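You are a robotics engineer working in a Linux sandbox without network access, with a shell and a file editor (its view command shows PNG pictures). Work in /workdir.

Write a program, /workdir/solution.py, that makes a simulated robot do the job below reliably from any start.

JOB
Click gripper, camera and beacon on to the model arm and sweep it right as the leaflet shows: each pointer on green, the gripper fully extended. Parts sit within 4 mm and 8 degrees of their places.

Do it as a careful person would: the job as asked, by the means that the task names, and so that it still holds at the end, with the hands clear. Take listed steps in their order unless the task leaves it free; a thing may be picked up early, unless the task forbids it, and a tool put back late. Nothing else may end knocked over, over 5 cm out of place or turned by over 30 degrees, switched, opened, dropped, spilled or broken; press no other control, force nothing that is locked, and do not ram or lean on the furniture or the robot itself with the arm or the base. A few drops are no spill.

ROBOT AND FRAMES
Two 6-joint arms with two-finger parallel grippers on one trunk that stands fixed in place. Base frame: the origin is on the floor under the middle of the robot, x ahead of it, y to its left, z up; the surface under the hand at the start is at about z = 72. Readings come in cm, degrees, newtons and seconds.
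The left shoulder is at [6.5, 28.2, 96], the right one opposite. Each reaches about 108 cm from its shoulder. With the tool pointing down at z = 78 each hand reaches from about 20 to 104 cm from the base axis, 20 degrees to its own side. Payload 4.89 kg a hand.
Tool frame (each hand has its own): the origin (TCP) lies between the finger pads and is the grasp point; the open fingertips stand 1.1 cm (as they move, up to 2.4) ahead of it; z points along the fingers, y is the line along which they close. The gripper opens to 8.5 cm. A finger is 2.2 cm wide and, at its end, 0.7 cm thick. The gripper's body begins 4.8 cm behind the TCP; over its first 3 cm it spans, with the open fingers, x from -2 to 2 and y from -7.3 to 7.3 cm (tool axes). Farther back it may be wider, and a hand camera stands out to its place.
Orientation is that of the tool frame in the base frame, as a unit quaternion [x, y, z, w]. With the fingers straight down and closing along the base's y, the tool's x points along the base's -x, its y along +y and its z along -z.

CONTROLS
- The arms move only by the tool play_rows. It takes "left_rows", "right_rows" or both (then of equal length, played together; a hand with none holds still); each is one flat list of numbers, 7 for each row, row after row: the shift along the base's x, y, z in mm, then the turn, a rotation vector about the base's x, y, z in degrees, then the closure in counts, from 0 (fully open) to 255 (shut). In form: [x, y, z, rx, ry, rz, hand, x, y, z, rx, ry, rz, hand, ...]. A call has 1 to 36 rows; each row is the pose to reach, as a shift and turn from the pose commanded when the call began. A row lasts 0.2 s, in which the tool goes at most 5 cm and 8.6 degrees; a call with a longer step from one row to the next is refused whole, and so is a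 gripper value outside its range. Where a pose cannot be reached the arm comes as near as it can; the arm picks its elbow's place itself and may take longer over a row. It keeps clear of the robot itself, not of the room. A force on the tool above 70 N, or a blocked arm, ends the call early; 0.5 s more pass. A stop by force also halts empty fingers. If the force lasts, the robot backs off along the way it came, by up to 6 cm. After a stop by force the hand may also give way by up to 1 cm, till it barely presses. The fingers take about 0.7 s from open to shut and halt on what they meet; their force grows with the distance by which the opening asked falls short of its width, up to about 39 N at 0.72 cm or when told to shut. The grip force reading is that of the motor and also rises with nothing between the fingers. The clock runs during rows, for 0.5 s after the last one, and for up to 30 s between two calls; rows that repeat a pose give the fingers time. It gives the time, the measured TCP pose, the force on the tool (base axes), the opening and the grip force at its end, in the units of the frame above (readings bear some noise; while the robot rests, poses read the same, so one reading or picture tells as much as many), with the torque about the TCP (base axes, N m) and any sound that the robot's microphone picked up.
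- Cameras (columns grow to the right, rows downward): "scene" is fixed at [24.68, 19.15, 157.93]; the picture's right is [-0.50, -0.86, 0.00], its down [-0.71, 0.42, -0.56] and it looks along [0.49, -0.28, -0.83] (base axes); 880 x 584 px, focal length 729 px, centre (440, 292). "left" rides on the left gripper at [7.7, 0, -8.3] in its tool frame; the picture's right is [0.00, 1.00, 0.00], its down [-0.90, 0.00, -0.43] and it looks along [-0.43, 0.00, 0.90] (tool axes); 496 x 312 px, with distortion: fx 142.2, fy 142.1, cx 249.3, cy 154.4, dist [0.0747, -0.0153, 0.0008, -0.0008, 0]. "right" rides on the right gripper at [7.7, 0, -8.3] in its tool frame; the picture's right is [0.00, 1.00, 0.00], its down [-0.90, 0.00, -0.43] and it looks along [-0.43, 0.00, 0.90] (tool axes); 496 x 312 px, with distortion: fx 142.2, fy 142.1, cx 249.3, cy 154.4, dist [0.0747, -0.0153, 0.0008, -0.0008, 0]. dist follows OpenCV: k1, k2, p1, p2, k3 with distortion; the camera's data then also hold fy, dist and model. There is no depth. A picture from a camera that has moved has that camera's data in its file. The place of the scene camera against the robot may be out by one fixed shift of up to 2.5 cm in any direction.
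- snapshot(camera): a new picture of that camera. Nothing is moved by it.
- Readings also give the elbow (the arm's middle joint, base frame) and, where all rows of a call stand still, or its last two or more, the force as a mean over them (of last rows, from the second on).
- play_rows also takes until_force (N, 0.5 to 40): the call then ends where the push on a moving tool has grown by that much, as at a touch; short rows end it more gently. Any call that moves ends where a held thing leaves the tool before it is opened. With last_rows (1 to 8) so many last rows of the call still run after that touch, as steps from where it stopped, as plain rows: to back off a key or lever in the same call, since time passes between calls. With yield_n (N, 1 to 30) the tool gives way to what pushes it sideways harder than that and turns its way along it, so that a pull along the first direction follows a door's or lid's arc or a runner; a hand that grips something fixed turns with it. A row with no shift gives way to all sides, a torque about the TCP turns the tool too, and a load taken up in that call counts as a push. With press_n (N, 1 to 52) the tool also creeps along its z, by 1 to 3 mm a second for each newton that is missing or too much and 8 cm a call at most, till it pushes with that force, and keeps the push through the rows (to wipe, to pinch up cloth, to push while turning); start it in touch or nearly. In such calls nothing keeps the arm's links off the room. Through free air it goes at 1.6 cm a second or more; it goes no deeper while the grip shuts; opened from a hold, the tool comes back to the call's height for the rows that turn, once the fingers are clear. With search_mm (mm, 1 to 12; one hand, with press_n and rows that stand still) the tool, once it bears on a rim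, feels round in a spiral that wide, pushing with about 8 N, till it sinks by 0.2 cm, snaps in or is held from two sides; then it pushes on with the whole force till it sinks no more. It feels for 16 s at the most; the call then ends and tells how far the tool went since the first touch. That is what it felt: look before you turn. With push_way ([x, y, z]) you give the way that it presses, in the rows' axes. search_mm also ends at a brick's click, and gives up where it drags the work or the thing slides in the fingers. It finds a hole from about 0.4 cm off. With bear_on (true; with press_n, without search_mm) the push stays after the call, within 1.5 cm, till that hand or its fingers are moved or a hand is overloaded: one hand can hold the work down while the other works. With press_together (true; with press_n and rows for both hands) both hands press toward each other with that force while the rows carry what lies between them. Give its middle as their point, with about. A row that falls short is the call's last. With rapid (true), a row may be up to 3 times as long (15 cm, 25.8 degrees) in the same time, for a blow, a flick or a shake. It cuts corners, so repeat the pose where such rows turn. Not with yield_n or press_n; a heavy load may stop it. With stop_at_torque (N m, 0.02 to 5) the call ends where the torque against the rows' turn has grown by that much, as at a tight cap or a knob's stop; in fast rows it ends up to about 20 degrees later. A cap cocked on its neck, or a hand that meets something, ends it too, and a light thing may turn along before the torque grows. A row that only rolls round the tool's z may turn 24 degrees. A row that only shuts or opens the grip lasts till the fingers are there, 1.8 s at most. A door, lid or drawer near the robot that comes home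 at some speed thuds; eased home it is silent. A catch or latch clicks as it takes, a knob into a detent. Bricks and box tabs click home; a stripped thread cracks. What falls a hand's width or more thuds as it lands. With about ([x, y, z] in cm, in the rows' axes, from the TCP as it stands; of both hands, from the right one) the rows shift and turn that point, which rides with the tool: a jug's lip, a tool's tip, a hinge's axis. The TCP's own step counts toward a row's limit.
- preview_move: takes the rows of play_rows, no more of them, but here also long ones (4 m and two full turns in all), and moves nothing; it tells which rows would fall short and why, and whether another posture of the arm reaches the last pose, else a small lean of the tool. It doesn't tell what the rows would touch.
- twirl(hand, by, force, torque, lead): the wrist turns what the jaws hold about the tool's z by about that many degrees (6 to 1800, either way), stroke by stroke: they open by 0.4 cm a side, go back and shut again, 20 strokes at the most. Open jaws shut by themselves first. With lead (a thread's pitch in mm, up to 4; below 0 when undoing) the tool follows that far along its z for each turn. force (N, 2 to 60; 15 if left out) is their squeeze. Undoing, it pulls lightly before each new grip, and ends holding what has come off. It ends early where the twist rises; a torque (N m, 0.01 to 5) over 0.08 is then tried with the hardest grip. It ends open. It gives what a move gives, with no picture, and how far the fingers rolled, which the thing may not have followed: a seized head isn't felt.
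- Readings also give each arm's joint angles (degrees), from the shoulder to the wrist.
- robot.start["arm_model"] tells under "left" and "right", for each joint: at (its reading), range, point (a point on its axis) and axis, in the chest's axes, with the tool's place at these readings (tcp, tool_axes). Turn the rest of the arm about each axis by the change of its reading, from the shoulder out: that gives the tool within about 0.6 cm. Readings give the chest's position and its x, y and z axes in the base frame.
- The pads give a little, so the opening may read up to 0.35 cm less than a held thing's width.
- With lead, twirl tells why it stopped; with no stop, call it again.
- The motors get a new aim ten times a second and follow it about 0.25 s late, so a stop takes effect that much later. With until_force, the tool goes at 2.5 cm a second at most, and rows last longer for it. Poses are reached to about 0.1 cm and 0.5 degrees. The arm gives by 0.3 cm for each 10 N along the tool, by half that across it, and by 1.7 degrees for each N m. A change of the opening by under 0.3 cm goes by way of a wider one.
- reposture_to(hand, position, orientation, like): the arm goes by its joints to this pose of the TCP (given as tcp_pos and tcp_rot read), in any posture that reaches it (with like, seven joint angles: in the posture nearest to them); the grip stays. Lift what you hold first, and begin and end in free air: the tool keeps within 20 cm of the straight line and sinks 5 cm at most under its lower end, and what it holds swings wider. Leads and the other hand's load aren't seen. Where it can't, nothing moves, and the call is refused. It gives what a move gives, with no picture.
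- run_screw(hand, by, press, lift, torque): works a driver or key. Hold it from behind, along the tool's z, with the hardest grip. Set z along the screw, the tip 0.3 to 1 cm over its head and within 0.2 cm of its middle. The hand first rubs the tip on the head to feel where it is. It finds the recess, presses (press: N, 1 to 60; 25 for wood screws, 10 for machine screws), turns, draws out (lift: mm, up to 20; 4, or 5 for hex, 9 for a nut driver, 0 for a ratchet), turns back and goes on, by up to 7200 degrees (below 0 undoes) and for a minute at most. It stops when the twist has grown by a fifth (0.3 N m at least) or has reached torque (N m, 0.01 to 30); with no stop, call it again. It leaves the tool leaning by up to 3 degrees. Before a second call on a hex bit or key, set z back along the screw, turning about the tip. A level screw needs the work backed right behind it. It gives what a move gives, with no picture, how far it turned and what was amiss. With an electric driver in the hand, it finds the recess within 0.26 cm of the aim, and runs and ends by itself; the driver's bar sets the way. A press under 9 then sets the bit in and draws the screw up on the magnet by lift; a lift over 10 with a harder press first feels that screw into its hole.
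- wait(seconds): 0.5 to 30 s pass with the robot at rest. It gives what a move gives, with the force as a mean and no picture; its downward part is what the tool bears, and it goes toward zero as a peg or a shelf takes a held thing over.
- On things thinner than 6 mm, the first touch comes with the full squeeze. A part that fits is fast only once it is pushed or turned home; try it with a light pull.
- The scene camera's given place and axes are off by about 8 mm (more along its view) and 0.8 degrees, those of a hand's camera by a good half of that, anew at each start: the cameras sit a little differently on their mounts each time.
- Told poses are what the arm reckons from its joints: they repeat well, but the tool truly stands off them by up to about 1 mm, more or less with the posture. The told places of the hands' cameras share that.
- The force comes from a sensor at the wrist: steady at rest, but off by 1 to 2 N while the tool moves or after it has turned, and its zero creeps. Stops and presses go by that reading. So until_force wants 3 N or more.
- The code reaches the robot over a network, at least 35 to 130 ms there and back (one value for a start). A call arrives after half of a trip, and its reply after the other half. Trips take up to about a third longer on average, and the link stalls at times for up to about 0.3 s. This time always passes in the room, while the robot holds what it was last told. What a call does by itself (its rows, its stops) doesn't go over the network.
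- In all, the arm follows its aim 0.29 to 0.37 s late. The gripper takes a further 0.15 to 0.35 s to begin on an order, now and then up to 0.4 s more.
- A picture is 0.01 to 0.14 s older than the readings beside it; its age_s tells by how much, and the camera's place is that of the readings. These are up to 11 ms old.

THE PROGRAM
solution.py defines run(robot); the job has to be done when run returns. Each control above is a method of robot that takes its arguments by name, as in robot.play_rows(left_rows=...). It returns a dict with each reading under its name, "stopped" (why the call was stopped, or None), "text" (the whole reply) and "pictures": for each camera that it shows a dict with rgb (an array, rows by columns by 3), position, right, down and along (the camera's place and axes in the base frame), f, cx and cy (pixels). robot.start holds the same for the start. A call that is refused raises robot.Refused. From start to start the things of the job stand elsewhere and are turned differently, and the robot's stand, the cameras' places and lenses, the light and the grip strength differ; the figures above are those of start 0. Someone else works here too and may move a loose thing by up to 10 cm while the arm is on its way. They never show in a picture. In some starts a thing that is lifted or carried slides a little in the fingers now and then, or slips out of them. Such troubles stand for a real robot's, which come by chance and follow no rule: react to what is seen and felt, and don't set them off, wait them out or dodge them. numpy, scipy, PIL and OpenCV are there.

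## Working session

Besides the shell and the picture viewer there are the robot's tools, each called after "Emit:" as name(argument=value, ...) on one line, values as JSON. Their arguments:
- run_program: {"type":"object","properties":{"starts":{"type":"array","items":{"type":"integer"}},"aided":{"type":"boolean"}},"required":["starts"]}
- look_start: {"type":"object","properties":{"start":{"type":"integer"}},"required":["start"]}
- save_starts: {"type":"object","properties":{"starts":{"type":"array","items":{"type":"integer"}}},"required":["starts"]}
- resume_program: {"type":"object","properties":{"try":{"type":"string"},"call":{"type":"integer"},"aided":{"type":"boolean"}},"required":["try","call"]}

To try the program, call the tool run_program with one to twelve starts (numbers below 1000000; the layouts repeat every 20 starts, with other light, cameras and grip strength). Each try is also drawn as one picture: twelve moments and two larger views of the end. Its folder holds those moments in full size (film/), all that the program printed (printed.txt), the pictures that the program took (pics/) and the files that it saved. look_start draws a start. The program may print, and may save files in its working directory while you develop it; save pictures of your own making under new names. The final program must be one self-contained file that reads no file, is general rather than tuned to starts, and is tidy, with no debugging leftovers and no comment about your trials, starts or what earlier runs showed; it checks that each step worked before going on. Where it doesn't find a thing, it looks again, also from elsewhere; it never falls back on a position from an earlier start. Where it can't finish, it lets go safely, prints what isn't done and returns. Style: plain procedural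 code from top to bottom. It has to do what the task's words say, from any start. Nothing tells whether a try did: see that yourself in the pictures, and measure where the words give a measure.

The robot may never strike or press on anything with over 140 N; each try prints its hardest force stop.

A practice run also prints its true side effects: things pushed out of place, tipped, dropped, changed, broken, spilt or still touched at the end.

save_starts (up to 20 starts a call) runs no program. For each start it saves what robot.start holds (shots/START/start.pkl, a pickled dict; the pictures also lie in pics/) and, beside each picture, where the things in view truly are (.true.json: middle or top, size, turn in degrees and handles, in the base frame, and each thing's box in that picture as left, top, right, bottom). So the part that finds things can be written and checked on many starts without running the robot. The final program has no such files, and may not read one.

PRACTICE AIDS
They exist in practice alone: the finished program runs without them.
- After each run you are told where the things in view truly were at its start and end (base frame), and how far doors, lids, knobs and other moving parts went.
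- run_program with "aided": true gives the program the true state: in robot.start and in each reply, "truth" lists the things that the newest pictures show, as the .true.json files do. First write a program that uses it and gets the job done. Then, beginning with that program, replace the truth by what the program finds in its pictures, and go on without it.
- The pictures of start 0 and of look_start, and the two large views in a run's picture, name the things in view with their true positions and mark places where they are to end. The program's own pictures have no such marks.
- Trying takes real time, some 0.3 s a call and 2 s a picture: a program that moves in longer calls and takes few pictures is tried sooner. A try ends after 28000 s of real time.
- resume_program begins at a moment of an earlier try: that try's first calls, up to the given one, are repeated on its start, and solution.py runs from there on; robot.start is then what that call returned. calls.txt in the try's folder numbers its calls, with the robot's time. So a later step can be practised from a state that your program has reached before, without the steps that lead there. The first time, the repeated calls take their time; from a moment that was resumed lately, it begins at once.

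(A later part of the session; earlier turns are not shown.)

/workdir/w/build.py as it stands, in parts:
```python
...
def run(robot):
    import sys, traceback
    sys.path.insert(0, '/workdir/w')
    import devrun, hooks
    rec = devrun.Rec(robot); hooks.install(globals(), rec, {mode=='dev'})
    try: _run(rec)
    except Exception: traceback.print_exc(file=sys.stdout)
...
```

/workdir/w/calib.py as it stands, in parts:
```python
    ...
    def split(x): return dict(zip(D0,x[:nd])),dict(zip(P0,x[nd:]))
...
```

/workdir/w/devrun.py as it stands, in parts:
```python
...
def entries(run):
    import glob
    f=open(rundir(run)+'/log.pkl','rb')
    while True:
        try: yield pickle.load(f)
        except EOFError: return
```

```bash
cd /workdir/w; cat src/80_plans.py src/90_steps.py
```

```text
# ---------------------------------------------------------------- choosing grasps

def pinch(roll, pitch, height, depth, shift, width):
    """The tool frame that pinches a body lying along z at a height, with the fingertips so deep past its axis."""
    return frame(Z * height, Z * roll) @ spin(Y, 180 + pitch) @ frame((shift, 0, depth - fingertip(width)))


def covered(grasp, width, band):
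    """How much of a band of the body's axis lies between the pads."""
    points = carry(inv(grasp), np.linspace(*band, 30)[:, None] * Z)
    return np.mean((abs(points[:, 0]) < 1.1) & (points[:, 2] < fingertip(width))) * (band[1] - band[0])


def backed(tools):
    """The frames on the way from each tool frame straight back to its standoff."""
    return tools[..., None, :, :] @ np.array([frame(-Z * back) for back in np.linspace(0, STANDOFF, 5)])


def raised(tools, way):
    return np.array([frame(way * height) for height in (0, 1, 2.2, 3.5)]) @ tools[..., None, :, :]


def tightness(gaps, least):
    return 3 * max(0.7 - gaps.min(), 0) if gaps.min() > least else np.inf


def hand_costs(cell):
    return np.array([0.8 * (hand is not cell.hand) + 0.4 * (not hand.calibrated) for hand in cell.hands.values()])


def cheapest(cell, costs, extra):
    """The index of the least cost when an extra cost, which is slow to work out, is added; None if all are infinite.

    After failures the costs are shaken, so that another way is tried."""
    costs = costs + cell.random.uniform(0, 0.4 * cell.failures, costs.shape)
    best, least, patience = None, np.inf, 150
    for index in zip(*np.unravel_index(np.argsort(costs, axis=None), costs.shape)):
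        patience -= best is not None
        if costs[index] >= least or patience < 0:
            break
        total = costs[index] + extra(*index)
        if total < least:
            best, least = index, total
    return best


@lru_cache(maxsize=None)
def part_grasps(name):
    """The part's grasps by roll and kind, and the cost of each kind."""
    part = PARTS[name]
    grasps, costs = [], []
    pitches = {sign * pitch for sign in (1, -1) for pitch in (0, 8, 12, 16, 25, 35, 47, 60)}
    for pitch, depth, (shift, lift) in product(sorted(pitches), (0.1, 0.4, 0.8), part.offsets):
        sine, cosine = np.sin(np.radians(pitch)), np.cos(np.radians(pitch))
        height = part.band[0] + lift + depth * cosine + 1.1 * abs(sine) - shift * sine
        rolls = [pinch(roll, pitch, height, depth, shift, width) for roll, width in part.widths.items()]
        bite = covered(rolls[0], part.widths[0], part.band)
        if bite > 0.5 and (abs(pitch) > 20 or depth == 0.4):
            grasps.append(rolls)
            costs.append((pitch / 40) ** 2 + abs(shift) + 0.6 * abs(depth - 0.8) - 1.2 * bite)
    return np.swapaxes(grasps, 0, 1), np.array(costs) - min(costs)


def plan_carry(cell, name, source, target):
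    """A hand and a grasp that take a part from one frame and put it at another. None if there are none."""
    part, hands = PARTS[name], list(cell.hands.values())
    grasps, kind_costs = part_grasps(name)
    rolls, widths = np.array(list(part.widths.items())).T
    sites = [(source, Z), (target, target[:3, 2])]
    around = obstacles(cell, name)

    @lru_cache(maxsize=None)
    def site_cost(site, which, roll, kind):
        (pose, way), hand = sites[site], hands[which]
        tool, solids = pose @ grasps[roll, kind], around + hand.neighbour
        opened = clearance(hand.arm, backed(tool), hand_balls(widths[roll] + SPARE), solids + placed([(pose, part.solids)]))
        return tightness(opened, 0.25) + tightness(clearance(hand.arm, raised(tool, way), hand_balls(widths[roll]), solids), 0.15)

    take, put = (np.array([strain(hand.arm, np.concatenate([backed(pose @ grasps), raised(pose @ grasps, way)], 2)).max(2)
                           for hand in hands]) for pose, way in sites)
    costs = take[:, :, None] + 1.5 * put[:, None] + kind_costs + hand_costs(cell)[:, None, None, None]
    costs[:, (rolls[:, None] - rolls) % part.symmetry != 0] = np.inf
    best = cheapest(cell, costs, lambda which, first, second, kind: site_cost(0, which, first, kind) + site_cost(1, which, second, kind))
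    if best is None:
        return None
    which, first, second, kind = best
    return SimpleNamespace(hand=hands[which], grasp=grasps[first, kind], width=widths[first], target=target,
                           turn=spin(Z, rolls[second] - rolls[first]))


def free_spots(cell, name):
    """Spots of bare table between the arms with room to stand a part on, the best first."""
    masks = [uncovered(view, own_hand(view, with_load=False)) for view in cell.overview]
    bare = cv2.erode(cv2.GaussianBlur(colour_map(cell.overview, masks, "plain", cell.table), (0, 0), 1.5), np.ones((17, 17)))
    points = MAP[::5, ::5] + Z * cell.table
    gaps = least_gap(points[:, :, None] + Z * 1.1, 3, standing_model(cell) + loose_solids(cell, name) + cell.leaflet)
    score = 6 * bare[::5, ::5] + np.minimum(gaps, 3.5) - norm(points[..., :2] - (62, 0), axis=-1) / 8
    score[(bare[::5, ::5] < 0.6) | (gaps < 1.5)] = -np.inf
    spots = []
    while len(spots) < 5 and np.isfinite(score.max()):
        spots.append(points[np.unravel_index(score.argmax(), score.shape)])
        score[norm(points - spots[-1], axis=-1) < 7] = -np.inf
    return spots


def plan_regrip(cell, name):
    """A plan to stand a part where, and turned so that, it can be taken again for its seat."""
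    for spot, yaw in product(free_spots(cell, name), range(0, PARTS[name].symmetry, 30)):
        stand = frame(spot, Z * (yaw + cell.joints[0]))
        plan = plan_carry(cell, name, cell.loose[name], stand)
        if plan and plan_carry(cell, name, stand, seat_of(cell, name)):
            return plan
    raise Stuck(f"no hand can take the {name} to its seat")


@lru_cache(maxsize=None)
def handle_of(joint):
    """What is pinched to move a joint: the link, the solid, its width, the grasps in the link's frame and their costs."""
    if joint in ("wrist", "slide"):
        kinds = product((90, 270), range(-90, 91, 15), (4.3,), (0.5, 0.9), (-0.7, 0, 0.7))
        grasps = [pinch(*kind, 2.38) for kind in kinds]
        bites = np.array([covered(grasp, 2.38, (3.8, 4.8)) for grasp in grasps])
        return 5, COLLAR, 2.38, np.array(grasps), np.where(bites > 0.65, 3 * (1 - bites), np.inf)
    link, tube, width, middle = (3, FOREARM_TUBE, 2.13, 4.35) if joint == "elbow" else (2, UPPER_TUBE, 2.3, 4.85)
    kinds = np.array(list(product(range(0, 360, 15), (55, 72, 90, 108, 125, -55, -72, -90, -108, -125), (-0.7, 0, 0.7))))
    grasps = [spin(X, -90) @ pinch(roll, pitch, middle + along, 1.0, 0, width) for roll, pitch, along in kinds]
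    return link, tube, width, np.array(grasps), ((abs(kinds[:, 1]) - 90) / 45) ** 2 + 0.2 * abs(kinds[:, 2] - 0.3)


def with_joint(cell, index, value):
    """The cell as it would be with one joint of the model moved."""
    return SimpleNamespace(**{**vars(cell), "joints": np.where(np.arange(5) == index, value, cell.joints)})


def plan_stroke(cell, joint):
    """A hand and a grasp that move a joint to its goal, or else part of the way."""
    index, hands = JOINTS.index(joint), list(cell.hands.values())
    link, handle, width, grasps, grasp_costs = handle_of(joint)
    ways = [np.linspace(cell.joints[index], cell.joints[index] + share * (GOAL - cell.joints)[index], 6) for share in (1, 0.55, 0.35)]
    stages = [[with_joint(cell, index, value) for value in way] for way in ways]
    frames = np.array([[link_frames(cell.base, stage.joints) for stage in way] for way in stages])
    tools = frames[:, None, :, link] @ grasps[:, None]
    links = model_solids(cell, (handle, BARREL if handle is COLLAR else None))
    still = room(cell) + loose_solids(cell) + placed(zip(frames[0, 0, :index + 1], links))
    moving = placed(zip(frames[0, 0, index + 1:], links[index + 1:]))
    first, lasts = obstacles(cell), [obstacles(way[-1]) for way in stages]

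    def extra(which, way, grasp):
        arm, path, other = hands[which].arm, tools[way, grasp], hands[which].neighbour
        return (tightness(clearance(arm, path, hand_balls(width), still + other), 0.25)
                + tightness(clearance(arm, path[:1], hand_balls(width), moving), 0.05 if handle is COLLAR else 0.25)
                + tightness(clearance(arm, backed(path[0]), hand_balls(width + SPARE), first + other), 0.3)
                + tightness(clearance(arm, backed(path[-1]), hand_balls(width + SPARE), lasts[way] + other), 0.3))

    every = np.concatenate([tools, backed(tools[:, :, 0]), backed(tools[:, :, -1])], 2)
    costs = np.array([strain(hand.arm, every).max(2) for hand in hands]) + grasp_costs
    best = cheapest(cell, costs + hand_costs(cell)[:, None, None] + np.array([0, 2.0, 4.0])[:, None], extra)
    if best is None:
        raise Stuck(f"no hand can get at the {joint}")
    return SimpleNamespace(hand=hands[best[0]], link=link, width=width, grasp=grasps[best[2]], end=ways[best[1]][-1])


# ---------------------------------------------------------------- clicking parts on

def let_go(cell, hand):
    """Opens the fingers a little and draws the hand straight back."""
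    work_fingers(cell, hand, min(max(hand.opening, 2) + SPARE, FULLY_OPEN))
    hand.held = None
    move(cell, hand, hand.aim @ frame(-Z * STANDOFF), 0.8)


def holding(cell, hand):
    """Whether the part is still between the fingers; if it is not, it is taken to lie somewhere below."""
    if hand.held and hand.opening < 1.2:
        cell.loose[hand.held] = frame((hand.tool @ hand.hold)[:3, 3] * [1, 1, 0] + Z * cell.table)
        cell.measured.discard(hand.held)
        hand.held = None
    return hand.held is not None


def still_there(cell, name):
    """Checks and refines a loose part's frame in one more picture."""
    pose, match = fit_part(cell, name, cell.loose[name], [snapshot(cell, cell.hand)], (0.1, 0.1, 0.05, 0.5, 0.5, 2), (3, 2, 1.5))
    if match > ROUGH_MATCH:
        cell.loose[name] = pose
    return match > ROUGH_MATCH


def pick_up(cell, name, plan):
    """Takes a part and lifts it. False if it was not where it had been, or was not caught as planned."""
    hand, part = plan.hand, PARTS[name]
    work_fingers(cell, hand, plan.width + SPARE)
    if not (travel(cell, hand, cell.loose[name] @ plan.grasp @ frame(-Z * STANDOFF)) and still_there(cell, name)):
        return False
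    standoff = hand.aim
    if move(cell, hand, cell.loose[name] @ plan.grasp, 0.5, until_force=6) and still_there(cell, name):
        work_fingers(cell, hand, 0)
        if part.symmetry > 90 and abs(hand.opening - part.widths[0] - part.widths[90] + plan.width - 0.03) < 0.1:
            cell.loose[name] = cell.loose[name] @ spin(Z, 90)
        elif -0.2 < hand.opening - plan.width < 0.3:
            off = (inv(hand.tool) @ cell.loose.pop(name) - inv(plan.grasp)) @ np.r_[Z * part.middle, 1]
            hand.held, hand.hold = name, frame(off[:3] * [1, 0, 1]) @ inv(plan.grasp)
            move(cell, hand, frame(Z * 3.5) @ hand.aim, 0.5)
            return holding(cell, hand)
        work_fingers(cell, hand, plan.width + SPARE)
    move(cell, hand, standoff, 0.8)
    return False


def bring_over(cell, hand, place, height):
    """Carries the held part to a height over a place, given as a function, and measures its hold there."""
    for _ in range(3):
        if holding(cell, hand) and travel(cell, hand, place() @ frame(Z * height) @ inv(hand.hold)) and holding(cell, hand):
            view = snapshot(cell, hand)
            return view if fit_hold(cell, hand, view) else None
    holding(cell, hand)
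    return None


def within_reach(cell, hand, pose):
    """Whether the hand can put the part down at a frame as it now holds it, and open there."""
    tool, solids = pose @ inv(hand.hold), obstacles(cell)
    return (np.isfinite(strain(hand.arm, raised(tool, pose[:3, 2]))).all()
            and clearance(hand.arm, backed(tool), hand_balls(round(hand.opening + SPARE, 1)), solids).min() > 0.1)


def set_down(cell, hand, pose):
    """Stands the held part on the table. False if it is still held."""
    name = hand.held
    if within_reach(cell, hand, pose) and travel(cell, hand, frame(Z * 3.5) @ pose @ inv(hand.hold)) and holding(cell, hand):
        fit_hold(cell, hand, snapshot(cell, hand))
        move(cell, hand, frame(-Z * 0.1) @ pose @ inv(hand.hold), 0.3, until_force=5)
        if holding(cell, hand):
            cell.loose[name] = hand.tool @ hand.hold
            let_go(cell, hand)
    return not holding(cell, hand)


def put_away(cell, hand):
    """Stands whatever the hand holds on a free spot of the table."""
    if holding(cell, hand):
        for spot, yaw in product(free_spots(cell, hand.held), range(0, 360, 30)):
            if set_down(cell, hand, frame(spot, Z * yaw)):
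                return
        raise Stuck(f"there is no room to put the {hand.held} down")


def push_home(cell, hand, home, way):
    """Pushes the part along its seat's axis, never far ahead of where it has got. True once it is home."""
    short, stalls = np.inf, 0
    while stalls < 2 and holding(cell, hand):
        before, short = short, dot(hand.tool[:3, 3] - home[:3, 3], way)
        stalls += before - short < 0.06
        if short < -0.5 or not move(cell, hand, frame(way * (short - 0.35 - 0.1 * stalls)) @ home, 0.12):
            break
        if "snap" in str(cell.reply.get("heard")):
            return True
    return holding(cell, hand) and short < 0.25


def insert(cell, hand, turn):
    """Lines the held part up with its seat by sight and pushes it on. False if it does not go on."""
    name, depth = hand.held, PARTS[hand.held].depth

    def place():
        return seat_of(cell, name) @ turn

    view = bring_over(cell, hand, place, depth + 2.5)
    if view and not fit_model(cell, [view], 0.1, (4, 3, 2, 1.5), ROUGH_MATCH):
        look_at_model(cell)
        view = bring_over(cell, hand, place, depth + 2.5)
    if not view or not within_reach(cell, hand, place()):
        return False
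    for nudge in ((0, 0), (0, 0), (0.18, 0), (-0.18, 0), (0, 0.18), (0, -0.18)):
        move(cell, hand, place() @ frame(Z * (depth + 0.45)) @ inv(hand.hold), 0.4)
        if not holding(cell, hand):
            return False
        view = snapshot(cell, hand)
        if not (fit_hold(cell, hand, view) and fit_model(cell, [view], 0.06, (3, 2, 1.5), ROUGH_MATCH)):
            break
        home, way = place() @ frame((*nudge, 0)) @ inv(hand.hold), place()[:3, 2]
        move(cell, hand, frame(way * (depth + 0.2)) @ home, 0.2)
        if push_home(cell, hand, home, way):
            return True
        move(cell, hand, frame(way * (depth + 0.45)) @ home, 0.3)
    move(cell, hand, frame(place()[:3, 2] * 2) @ hand.aim, 0.5)
    return False


def check_seat(cell, name, views):
    """Measures a part on its seat, and books it as seated or as loose."""
    cell.seated = [other for other in cell.seated if other != name]
    seat = seat_of(cell, name)
    pose, match = fit_part(cell, name, seat, views, (0.2, 0.2, 0.3, 4, 4, 4), (4, 3, 2, 1.5))
    shift, turn = difference(seat, pose)
    if match > ROUGH_MATCH and norm(shift) < 0.3 and norm(turn) < 7:
        cell.seated.append(name)
    else:
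        cell.loose[name] = pose if match > MATCH else frame(seat[:3, 3] * [1, 1, 0] + Z * cell.table)


def click_on(cell, name):
    for cell.failures in range(8):
        locate(cell, name)
        direct = plan_carry(cell, name, cell.loose[name], seat_of(cell, name))
        plan = direct or plan_regrip(cell, name)
        use(cell, plan.hand)
        if not pick_up(cell, name, plan):
            continue
        if not direct:
            set_down(cell, plan.hand, plan.target @ plan.turn)
        elif insert(cell, plan.hand, plan.turn):
            let_go(cell, plan.hand)
            cell.seated.append(name)
            views = look(cell, carry(seat_of(cell, name), Z * 1.5), 16, 3, [snapshot(cell, plan.hand)])
            check_seat(cell, name, look_at_model(cell, views))
            if name in cell.seated:
                return
        put_away(cell, plan.hand)
    raise Stuck(f"the {name} does not click on")


def part_order(cell):
    """The parts as listed, unless the gripper would bar the way to the camera's seat."""
    after, seat = SimpleNamespace(**{**vars(cell), "seated": ["gripper"]}), seat_of(cell, "camera")
    return list(PARTS) if plan_carry(after, "camera", seat, seat) else ["camera", "gripper", "beacon"]


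# ---------------------------------------------------------------- setting joints

def joint_is_set(cell, joint):
    return (abs(cell.joints - GOAL) < TOLERANCE)[JOINTS.index(joint)]


def stroke(cell, joint, plan):
    """Pinches a link and leads it along its joint's path, for as long as it follows easily."""
    hand, index = plan.hand, JOINTS.index(joint)

    def tool_at(value):
        return link_frames(cell.base, with_joint(cell, index, value).joints)[plan.link] @ plan.grasp

    work_fingers(cell, hand, plan.width + SPARE)
    if not (travel(cell, hand, tool_at(cell.joints[index]) @ frame(-Z * STANDOFF))
            and fit_model(cell, [snapshot(cell, hand)], 0.08, (3, 2, 1.5), ROUGH_MATCH)):
        return
    standoff = hand.aim
    if not move(cell, hand, tool_at(cell.joints[index]), 0.5, until_force=6):
        move(cell, hand, standoff, 0.8)
        return
    at_rest = hand.force
    work_fingers(cell, hand, plan.width - 0.4)
    step, end = (0.15, plan.end + 0.15) if joint == "slide" else (2.0, plan.end)
    values = np.linspace(cell.joints[index], end, int(abs(end - cell.joints[index]) / step) + 2)[1:]
    for stretch in np.array_split(values, len(values) // 9 + 1):
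        if abs(hand.opening - plan.width) > 0.35 or norm(hand.force - at_rest) > 25:
            break
        if not follow(cell, hand, [tool_at(value) for value in stretch]):
            break
        cell.joints = with_joint(cell, index, stretch[-1]).joints
    let_go(cell, hand)


def set_joint(cell, joint):
    for attempt in range(6):
        if joint_is_set(cell, joint):
            return
        cell.failures = max(attempt - 1, 0)
        plan = plan_stroke(cell, joint)
        use(cell, plan.hand)
        stroke(cell, joint, plan)
        look_at_model(cell, count=3)
    if not joint_is_set(cell, joint):
        raise Stuck(f"the {joint} does not come to its mark")


# ---------------------------------------------------------------- the job

def inspect(cell):
    """Measures every joint and every seated part anew."""
    for name in list(cell.seated):
        views = look(cell, carry(seat_of(cell, name), Z * 1.5), 17, 2)
        check_seat(cell, name, look_at_model(cell, views))
    look_at_model(cell, count=4)


def undone(cell):
    return ([f"the {name} is not clicked on" for name in PARTS if name not in cell.seated]
            + [f"the {joint} is not set" for joint in LEAFLET_ORDER if not joint_is_set(cell, joint)])


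def work(cell):
    take_stock(cell)
    order = part_order(cell)
    for _ in range(3):
        for name in order:
            if name not in cell.seated:
                click_on(cell, name)
        for joint in LEAFLET_ORDER:
            set_joint(cell, joint)
        inspect(cell)
        if not undone(cell):
            return


def clear_hands(cell):
    for hand in cell.hands.values():
        put_away(cell, hand)
        park(cell, hand)


def run(robot):
    cell = begin(robot)
    for stage in (work, clear_hands):
        try:
            stage(cell)
        except (Stuck, robot.Refused) as trouble:
            print("Stopped:", trouble)
    print("Not done: " + "; ".join(undone(cell)) if undone(cell) else "Done.")
```

```bash
cd /workdir/w; cat hooks.py devrun.py build.py ed.py load.py plan_test.py; cat tr.py rp.py
```

```text
import time,traceback,sys,numpy as np
from types import SimpleNamespace
NAMES={'gripper':'model gripper','camera':'model camera','beacon':'beacon'}
def install(g,rec,verbose=True):
    np.set_printoptions(precision=2,suppress=True,linewidth=200)
    G=SimpleNamespace(**g); last=SimpleNamespace(match=0,t0=time.process_time())
    def wrap(name,after=None,before=None):
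        f=g[name]
        def w(*a,**k):
            pre=before(*a,**k) if before else None
            r=f(*a,**k)
            if after: after(r,pre,*a,**k)
            return r
        g[name]=w
    def P(*a): print(f'[{rec.n}]',*a,flush=True)
    def tj():
        T=rec.truth
        try: return np.array([T['turret']['now'],T['upper arm']['now']+90,T['forearm']['now'],T['wrist']['now'],T['slide']['now']])
        except KeyError: return None
    def merr(cell):
        j=tj()
        if j is None: return f'{cell.base[:3,3]} {cell.joints}'
        return f"db{cell.base[:3,3]-(rec.truth['turret']['pivot'][:2]+[72])} yaw{np.degrees(np.arctan2(cell.base[1,0],cell.base[0,0])):.1f} j{j} dj{cell.joints-j}"
    def perr(name,pose):
        t=rec.truth.get(NAMES[name])
        if not t: return str(pose[:3,3])
        h={'gripper':2.2,'camera':1.9,'beacon':1.9}[name]
        return f"d{G.carry(pose,G.Z*h)-t['centre']} dyaw{(np.degrees(np.arctan2(pose[1,0],pose[0,0]))-t['yaw']+90)%180-90:.0f} tilt{np.degrees(np.arccos(min(1,pose[2,2]))):.0f}/{t['tilt']}"
    wrap('fit',lambda r,*a:setattr(last,'match',round(float(r[1]),2)))
    wrap('fit_mount',lambda r,p,cell,hand,v:P('mount',hand.side,r,last.match,hand.mount_error[:3,3],merr(cell)))
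    wrap('survey',lambda r,p,cell:P('survey',cell.leaflet[0].centre))
    wrap('locate',lambda r,p,cell,n:P('locate',n,perr(n,cell.loose[n])))
    wrap('look_at_part',lambda r,p,cell,n,gs:r or P('  not at',gs[:3,3]))
    wrap('still_there',lambda r,p,cell,n:(verbose or not r or last.match<.5) and P('  there',r,last.match,perr(n,cell.loose[n])))
    wrap('pick_up',lambda r,p,cell,n,pl:P('pick',n,r,pl.hand.side,'w',pl.width,pl.hand.opening,'tilt%.0f'%np.degrees(np.arccos(-pl.grasp[2,2]))))
    def hold(r,p,cell,hand,v):
        d=G.difference(p,hand.hold)
        if verbose or not r or np.linalg.norm(d[0])>.15: P('  hold',r,d[0],d[1][1].round(1),perr(hand.held,hand.tool@hand.hold))
    wrap('fit_hold',hold,lambda cell,hand,v:hand.hold)
    wrap('fit_model',lambda r,p,cell,views,*a:(not r or (verbose and len(views)==1)) and P('  model',r,len(views),last.match,merr(cell) if cell.base is not None else ''))
    wrap('look_at_model',lambda r,p,cell,*a,**k:verbose and P('look',last.match,merr(cell)))
    log=[]
    def fol(r,p,cell,hand,tools,**k):
        d=G.difference(tools[-1],hand.tool); log.append((d[0],hand.force,hand.opening,d[1]))
    wrap('follow',fol)
    def push(r,p,cell,hand,home,way):
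        P('push',r,'left',G.difference(home,hand.tool)[0],'Fz',[round(float((l[1]-p)@way),1) for l in log],'F',log[-1][1]-p if log else '')
    wrap('push_home',push,lambda cell,hand,*a:(log.clear(),hand.force)[1])
    wrap('set_down',lambda r,p,cell,hand,pose:r and P('set_down',pose[:3,3]))
    wrap('travel',lambda r,p,cell,hand,goal:r or P('  travel failed',hand.side,goal[:3,3],hand.tool[:3,3]))
    def seat(r,p,cell,n,v):
        if verbose or n not in cell.seated or last.match<.5: P('seat',n,n in cell.seated,last.match,perr(n,G.seat_of(cell,n)))
    wrap('check_seat',seat)
    def stroke(r,p,cell,j,pl):
        P('stroke',j,pl.hand.side,round(pl.end,1),'op',[l[2] for l in log[3:-2]][::2],'dF',[int(np.linalg.norm(l[1]-log[2][1])) for l in log[3:]] if len(log)>3 else log)
    wrap('stroke',stroke,lambda *a:log.clear())
    wrap('set_joint',lambda r,p,cell,j:verbose or P('  ',j,merr(cell)))
    wrap('clear_hands',lambda r,p,cell:P('end',merr(cell),cell.seated,'cpu',round(time.process_time()-last.t0)))
"""dev wrapper: records replies, logs estimates against truth"""
import pickle,time,traceback,sys,os,numpy as np
sys.path.insert(0,'/workdir/w')
def rundir(run):
    import glob
    return glob.glob('/workdir/runs/%03d_start%s'%(run if isinstance(run,tuple) else (run,'*')))[0]
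class Rec:
    def __init__(s,robot):
        s._r=robot; s.start=robot.start; s.Refused=robot.Refused; s.f=open('log.pkl','wb'); pickle.dump(('start',{},robot.start),s.f); s.truth={}; s.n=0; s.note(robot.start)
    def note(s,r):
        s.truth.update({t['name']:t for t in r.get('truth') or []})
    def __getattr__(s,name):
        def call(**kw):
            r=getattr(s._r,name)(**kw); s.n+=1; pickle.dump((name,kw,r),s.f); s.f.flush(); s.note(r)
            if r.get('stopped') or r.get('heard'): print('   [%d]'%s.n,str(r.get('stopped'))[:70],r.get('heard'))
            return r
        return call
class End(BaseException): pass
class Replay:
    class Refused(Exception): pass
    def __init__(s,run,stop=10**9):
        import glob
        s.dir=rundir(run)
        s.f=open(s.dir+'/log.pkl','rb'); s.start=pickle.load(s.f)[2]; s.truth={}; s.n=0; s.stop=stop; s.note(s.start)
    note=Rec.note
    def __getattr__(s,name):
        def call(**kw):
            try: n,k,r=pickle.load(s.f)
            except EOFError: raise End('log ends')
            s.n+=1
            if n!=name or s.n>s.stop: raise End(f'diverged at {s.n}: {n} vs {name}')
            s.note(r)
            if r.get('stopped') or r.get('heard'): print('   [%d]'%s.n,str(r.get('stopped'))[:70],r.get('heard'))
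            return r
        return call
def entries(run):
    import glob
    f=open(rundir(run)+'/log.pkl','rb')
    while True:
        try: yield pickle.load(f)
        except EOFError: return
import glob,sys
s=''.join(open(f).read() for f in sorted(glob.glob('/workdir/w/src/*.py')))
mode=sys.argv[1] if len(sys.argv)>1 else 'dev'
if mode!='final':
    s+=f'''

_run = run
def run(robot):
    import sys, traceback
    sys.path.insert(0, '/workdir/w')
    import devrun, hooks
    rec = devrun.Rec(robot); hooks.install(globals(), rec, {mode=='dev'})
    try: _run(rec)
    except Exception: traceback.print_exc(file=sys.stdout)
'''
open('/workdir/solution.py','w').write(s); print(len(s.splitlines()))
def ed(n,*pairs):
    import glob
    p=glob.glob(f'/workdir/w/src/{n}_*.py')[0]; s=open(p).read()
    for a,b in zip(pairs[::2],pairs[1::2]):
        assert s.count(a)==1,(s.count(a),a)
        s=s.replace(a,b)
    open(p,'w').write(s)
import glob,pickle,sys
def load(upto='99'):
    g={}
    for f in sorted(glob.glob('/workdir/w/src/*.py')):
        if f.split('/')[-1][:2]<=upto: exec(compile(open(f).read(),f,'exec'),g)
    return g
from rp import *
import pickle,time,sys
from tr import truth
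g=load('99'); G=SimpleNamespace(**g)
LEAF={17:(96.9,17.1,-75),19:(102.2,-.8,-102),4:(98.9,11,-73),6:(111.1,28,-90)}
def setup(s):
    st=pickle.load(open(f'/workdir/shots/{s}/start.pkl','rb')); T=truth(s)
    cell=G.begin(SimpleNamespace(start=st)); p=T['turret']['pivot']; cell.base=G.frame((p[0],p[1],72))
    L=LEAF.get(s) or ((*T['arm leaflet']['centre'][:2],T['arm leaflet']['yaw']) if 'arm leaflet' in T else (p[0]+26,p[1]+24,-90))
    pose=G.frame((L[0],L[1],72),G.Z*(L[2]+90))@G.frame((-9.65,0,0))
    side = [(-0.8, 0, 0), G.LEAFLET_TOP + (-0.4, 0, 0.8), G.LEAFLET_TOP + (7, 0, 0.8), (20.5, 0, 0)]
    cell.leaflet=[G.solid('white',G.carry(pose,[c+G.Y*e for c in side for e in(-24,24)]))]
    for n,k in zip(G.PARTS,['model gripper','model camera','beacon']):
        cell.loose[n]=G.frame(T[k]['centre'][:2]+[72],G.Z*T[k]['yaw'])
    if s==17: cell.loose['beacon']=G.frame((69.01,14.87,73.19),G.Z*30)@G.spin(G.Y,91)
    cell.hands['left'].calibrated=True
    return cell
def desc(h,t):
    a=np.degrees(G.posture(h.arm,t)); return f"b{a[2]:.0f}/p{a[3]:.0f}/s{a[4]:.0f}/r{a[5]:.0f}"
if __name__=='__main__':
  g['free_spots']=lambda cell,name:[np.array([cell.base[0,3]-16,y,72]) for y in(0,-8,8)]
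  for s in map(int,sys.argv[1:]):
    cell=setup(s); t=time.time(); order=G.part_order(cell); o=f'{s} '
    for n in order:
        for k in range(2):
            pl=G.plan_carry(cell,n,cell.loose[n],G.seat_of(cell,n)); d=pl is not None
            try: pl=pl or G.plan_regrip(cell,n)
            except G.Stuck as e: o+=str(e); break
            cell.hand=pl.hand; pl.hand.calibrated=True
            o+=f"| {n[0]}{'' if d else '*'} {pl.hand.side[0]} w{pl.width} tilt{np.degrees(np.arccos(-pl.grasp[2,2])):.0f} {desc(pl.hand,pl.target@pl.turn@pl.grasp)} "
            if d: del cell.loose[n]; cell.seated.append(n); break
            cell.loose[n]=pl.target@pl.turn
    o+=f' {time.time()-t:.1f}s\n   '; t=time.time()
    for j in G.LEAFLET_ORDER:
        while not G.joint_is_set(cell,j):
            try: pl=G.plan_stroke(cell,j)
            except G.Stuck as e: o+=str(e); cell.joints=G.with_joint(cell,G.JOINTS.index(j),G.GOAL[G.JOINTS.index(j)]).joints; break
            cell.hand=pl.hand; pl.hand.calibrated=True
            z=(G.link_frames(cell.base,cell.joints)[pl.link]@pl.grasp)[:3,2]
            cell.joints=G.with_joint(cell,G.JOINTS.index(j),pl.end).joints
            o+=f"| {j[:2]}>{pl.end:.0f} {pl.hand.side[0]} {np.round(z,1)} "
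    print(o,f'{time.time()-t:.1f}s',flush=True)
import json,pickle,numpy as np
def truth(s):
    T={}
    for c in ['scene','left','right']:
        for t in json.load(open(f'/workdir/shots/{s}/pics/000_{c}.true.json'))['things']: T[t['name']]=t
    return T
if __name__=='__main__':
  names=set()
  for s in range(20):
    T=truth(s); names|=set(T)
    p=np.array(T['turret']['pivot'][:2])
    o=f"{s:2d} T{p} "
    for n,k in [('beacon','B'),('model gripper','G'),('model camera','C'),('parts block','P'),('arm leaflet','L')]:
        if n in T: o+=f"{k}({T[n]['centre'][0]-p[0]:5.1f},{T[n]['centre'][1]-p[1]:5.1f},{T[n]['foot_top_z'][0]},{T[n]['yaw']:4.0f}) "
    print(o)
  print(names)
  for s in range(20):
    st=pickle.load(open(f'/workdir/shots/{s}/start.pkl','rb'))
    print(s,[ (st['pictures'][c]['f'],st['pictures'][c]['rgb'].shape[:2],st['pictures'][c]['cx'],st['pictures'][c]['cy'],st['pictures'][c].get('dist')) for c in ['left']],st['pictures']['right']['f'],st['pictures']['scene']['rgb'].shape[:2], np.round(st['pictures']['left']['position']-np.array(st['left_tcp_pos']),2),np.round(st['pictures']['left']['along'],2),st['left_tcp_rot'])
from load import load
from devrun import *
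from types import SimpleNamespace
from mont import mont
import cv2
np.set_printoptions(precision=2,suppress=True,linewidth=200)
def overlay(G,v,solids,n,k=3,box=None,reach=2,centre=None):
    e=G.find_edges(v,solids,n,reach)
    im=np.clip(v.image*200,0,255).astype(np.uint8); im=cv2.resize(im,None,fx=k,fy=k,interpolation=cv2.INTER_CUBIC)
    if e is not None:
        for q in G.pixels_of(v,e.points): cv2.circle(im,tuple(int(c*k) for c in q),0,(255,255,0),-1)
        for q,w,o in zip(e.pixels,e.weight,e.offset): cv2.circle(im,tuple(int(c*k) for c in q),1 if k>3 else 0,(255,0,255) if w>.3 and abs(o)<.7 else (0,200,255) if w<=.3 else (255,0,0),-1)
    if box:
        c=centre if centre is not None else np.median(e.pixels,0) if e is not None else (248,156)
        c=np.clip(np.array(c).astype(int),(box//2,box//2),(496-box//2,312-box//2)); im=im[(c[1]-box//2)*k:(c[1]+box//2)*k,(c[0]-box//2)*k:(c[0]+box//2)*k]
    return im
def watch(g,keep):
    fit0=g['fit']
    def fit(views,bodies,frames_at,backdrops,spread,reaches):
        r=fit0(views,bodies,frames_at,backdrops,spread,reaches)
        keep.append(SimpleNamespace(views=views,n=sum(map(len,bodies)),change=r[0],match=r[1],solids=[g['placed'](zip(frames_at(r[0],v),bodies))+b for v,b in zip(views,backdrops)]))
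        return r
    g['fit']=fit
```

```bash
cd /workdir/w; cat > show.py <<'E'
import sys,numpy as np
from devrun import entries
from load import load
from types import SimpleNamespace
from scipy.spatial.transform import Rotation as R
np.set_printoptions(precision=2,suppress=True,linewidth=220)
a=sys.argv; run=tuple(map(int,a[1].split(','))); run=run if len(run)>1 else run[0]
lo,hi=int(a[2]),int(a[3])
for i,(n,k,r) in enumerate(entries(run)):
    if lo<=i<=hi:
        side='left' if 'left_rows' in k or k.get('camera')=='left' else 'right'
        T={t['name']:t for t in r.get('truth') or []}
        j=[T[x]['now'] if x in T else None for x in ('turret','upper arm','forearm','wrist','slide')] if T else ''
        rows=np.reshape(k.get(side+'_rows',[]),(-1,7))
        print(i,n[:5],side[0],len(rows),rows[-1,6] if len(rows) else '',k.get('until_force',''),'t%.0f'%r['t'],np.array(r[side+'_tcp_pos']),R.from_quat(r[side+'_tcp_rot']).as_matrix()[:,2],'F',np.array(r[side+'_ft_force']),'M',np.array(r[side+'_moment']),r[side+'_opening'],r[side+'_finger_force'],(r.get('stopped') or '')[:40],r.get('heard') or '',j)
E
python show.py 13 121 229
```

```text
121 play_ l 4 137.0  t263 [61.72  7.63 80.45] [ 0.22 -0.39 -0.9 ] F [-1.2  0.4  2.8] M [ 0.11 -0.06  0.06] 4.01 0.1   [-44.8, -90.0, -0.0, 89.7, -0.0]
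122 play_ l 26 137.0  t269 [69.69  6.03 88.47] [ 0.18 -0.19 -0.97] F [ 0.6 -1.3 -2.4] M [0.12 0.02 0.  ] 4.01 0.0   [-44.8, -90.0, -0.0, 89.7, -0.0]
123 play_ l 2 137.0  t270 [69.76  6.05 88.49] [ 0.18 -0.19 -0.97] F [ 0.6 -1.4 -2.9] M [ 0.13  0.02 -0.01] 4.01 0.1   [-44.8, -90.0, -0.0, 89.7, -0.0]Traceback (most recent call last):
  File "/workdir/w/show.py", line 15, in <module>
    print(i,n[:5],side[0],len(rows),rows[-1,6] if len(rows) else '',k.get('until_force',''),'t%.0f'%r['t'],np.array(r[side+'_tcp_pos']),R.from_quat(r[side+'_tcp_rot']).as_matrix()[:,2],'F',np.array(r[side+'_ft_force']),'M',np.array(r[side+'_moment']),r[side+'_opening'],r[side+'_finger_force'],(r.get('stopped') or '')[:40],r.get('heard') or '',j)
                                                                                                    ~^^^^^
KeyError: 't'
```

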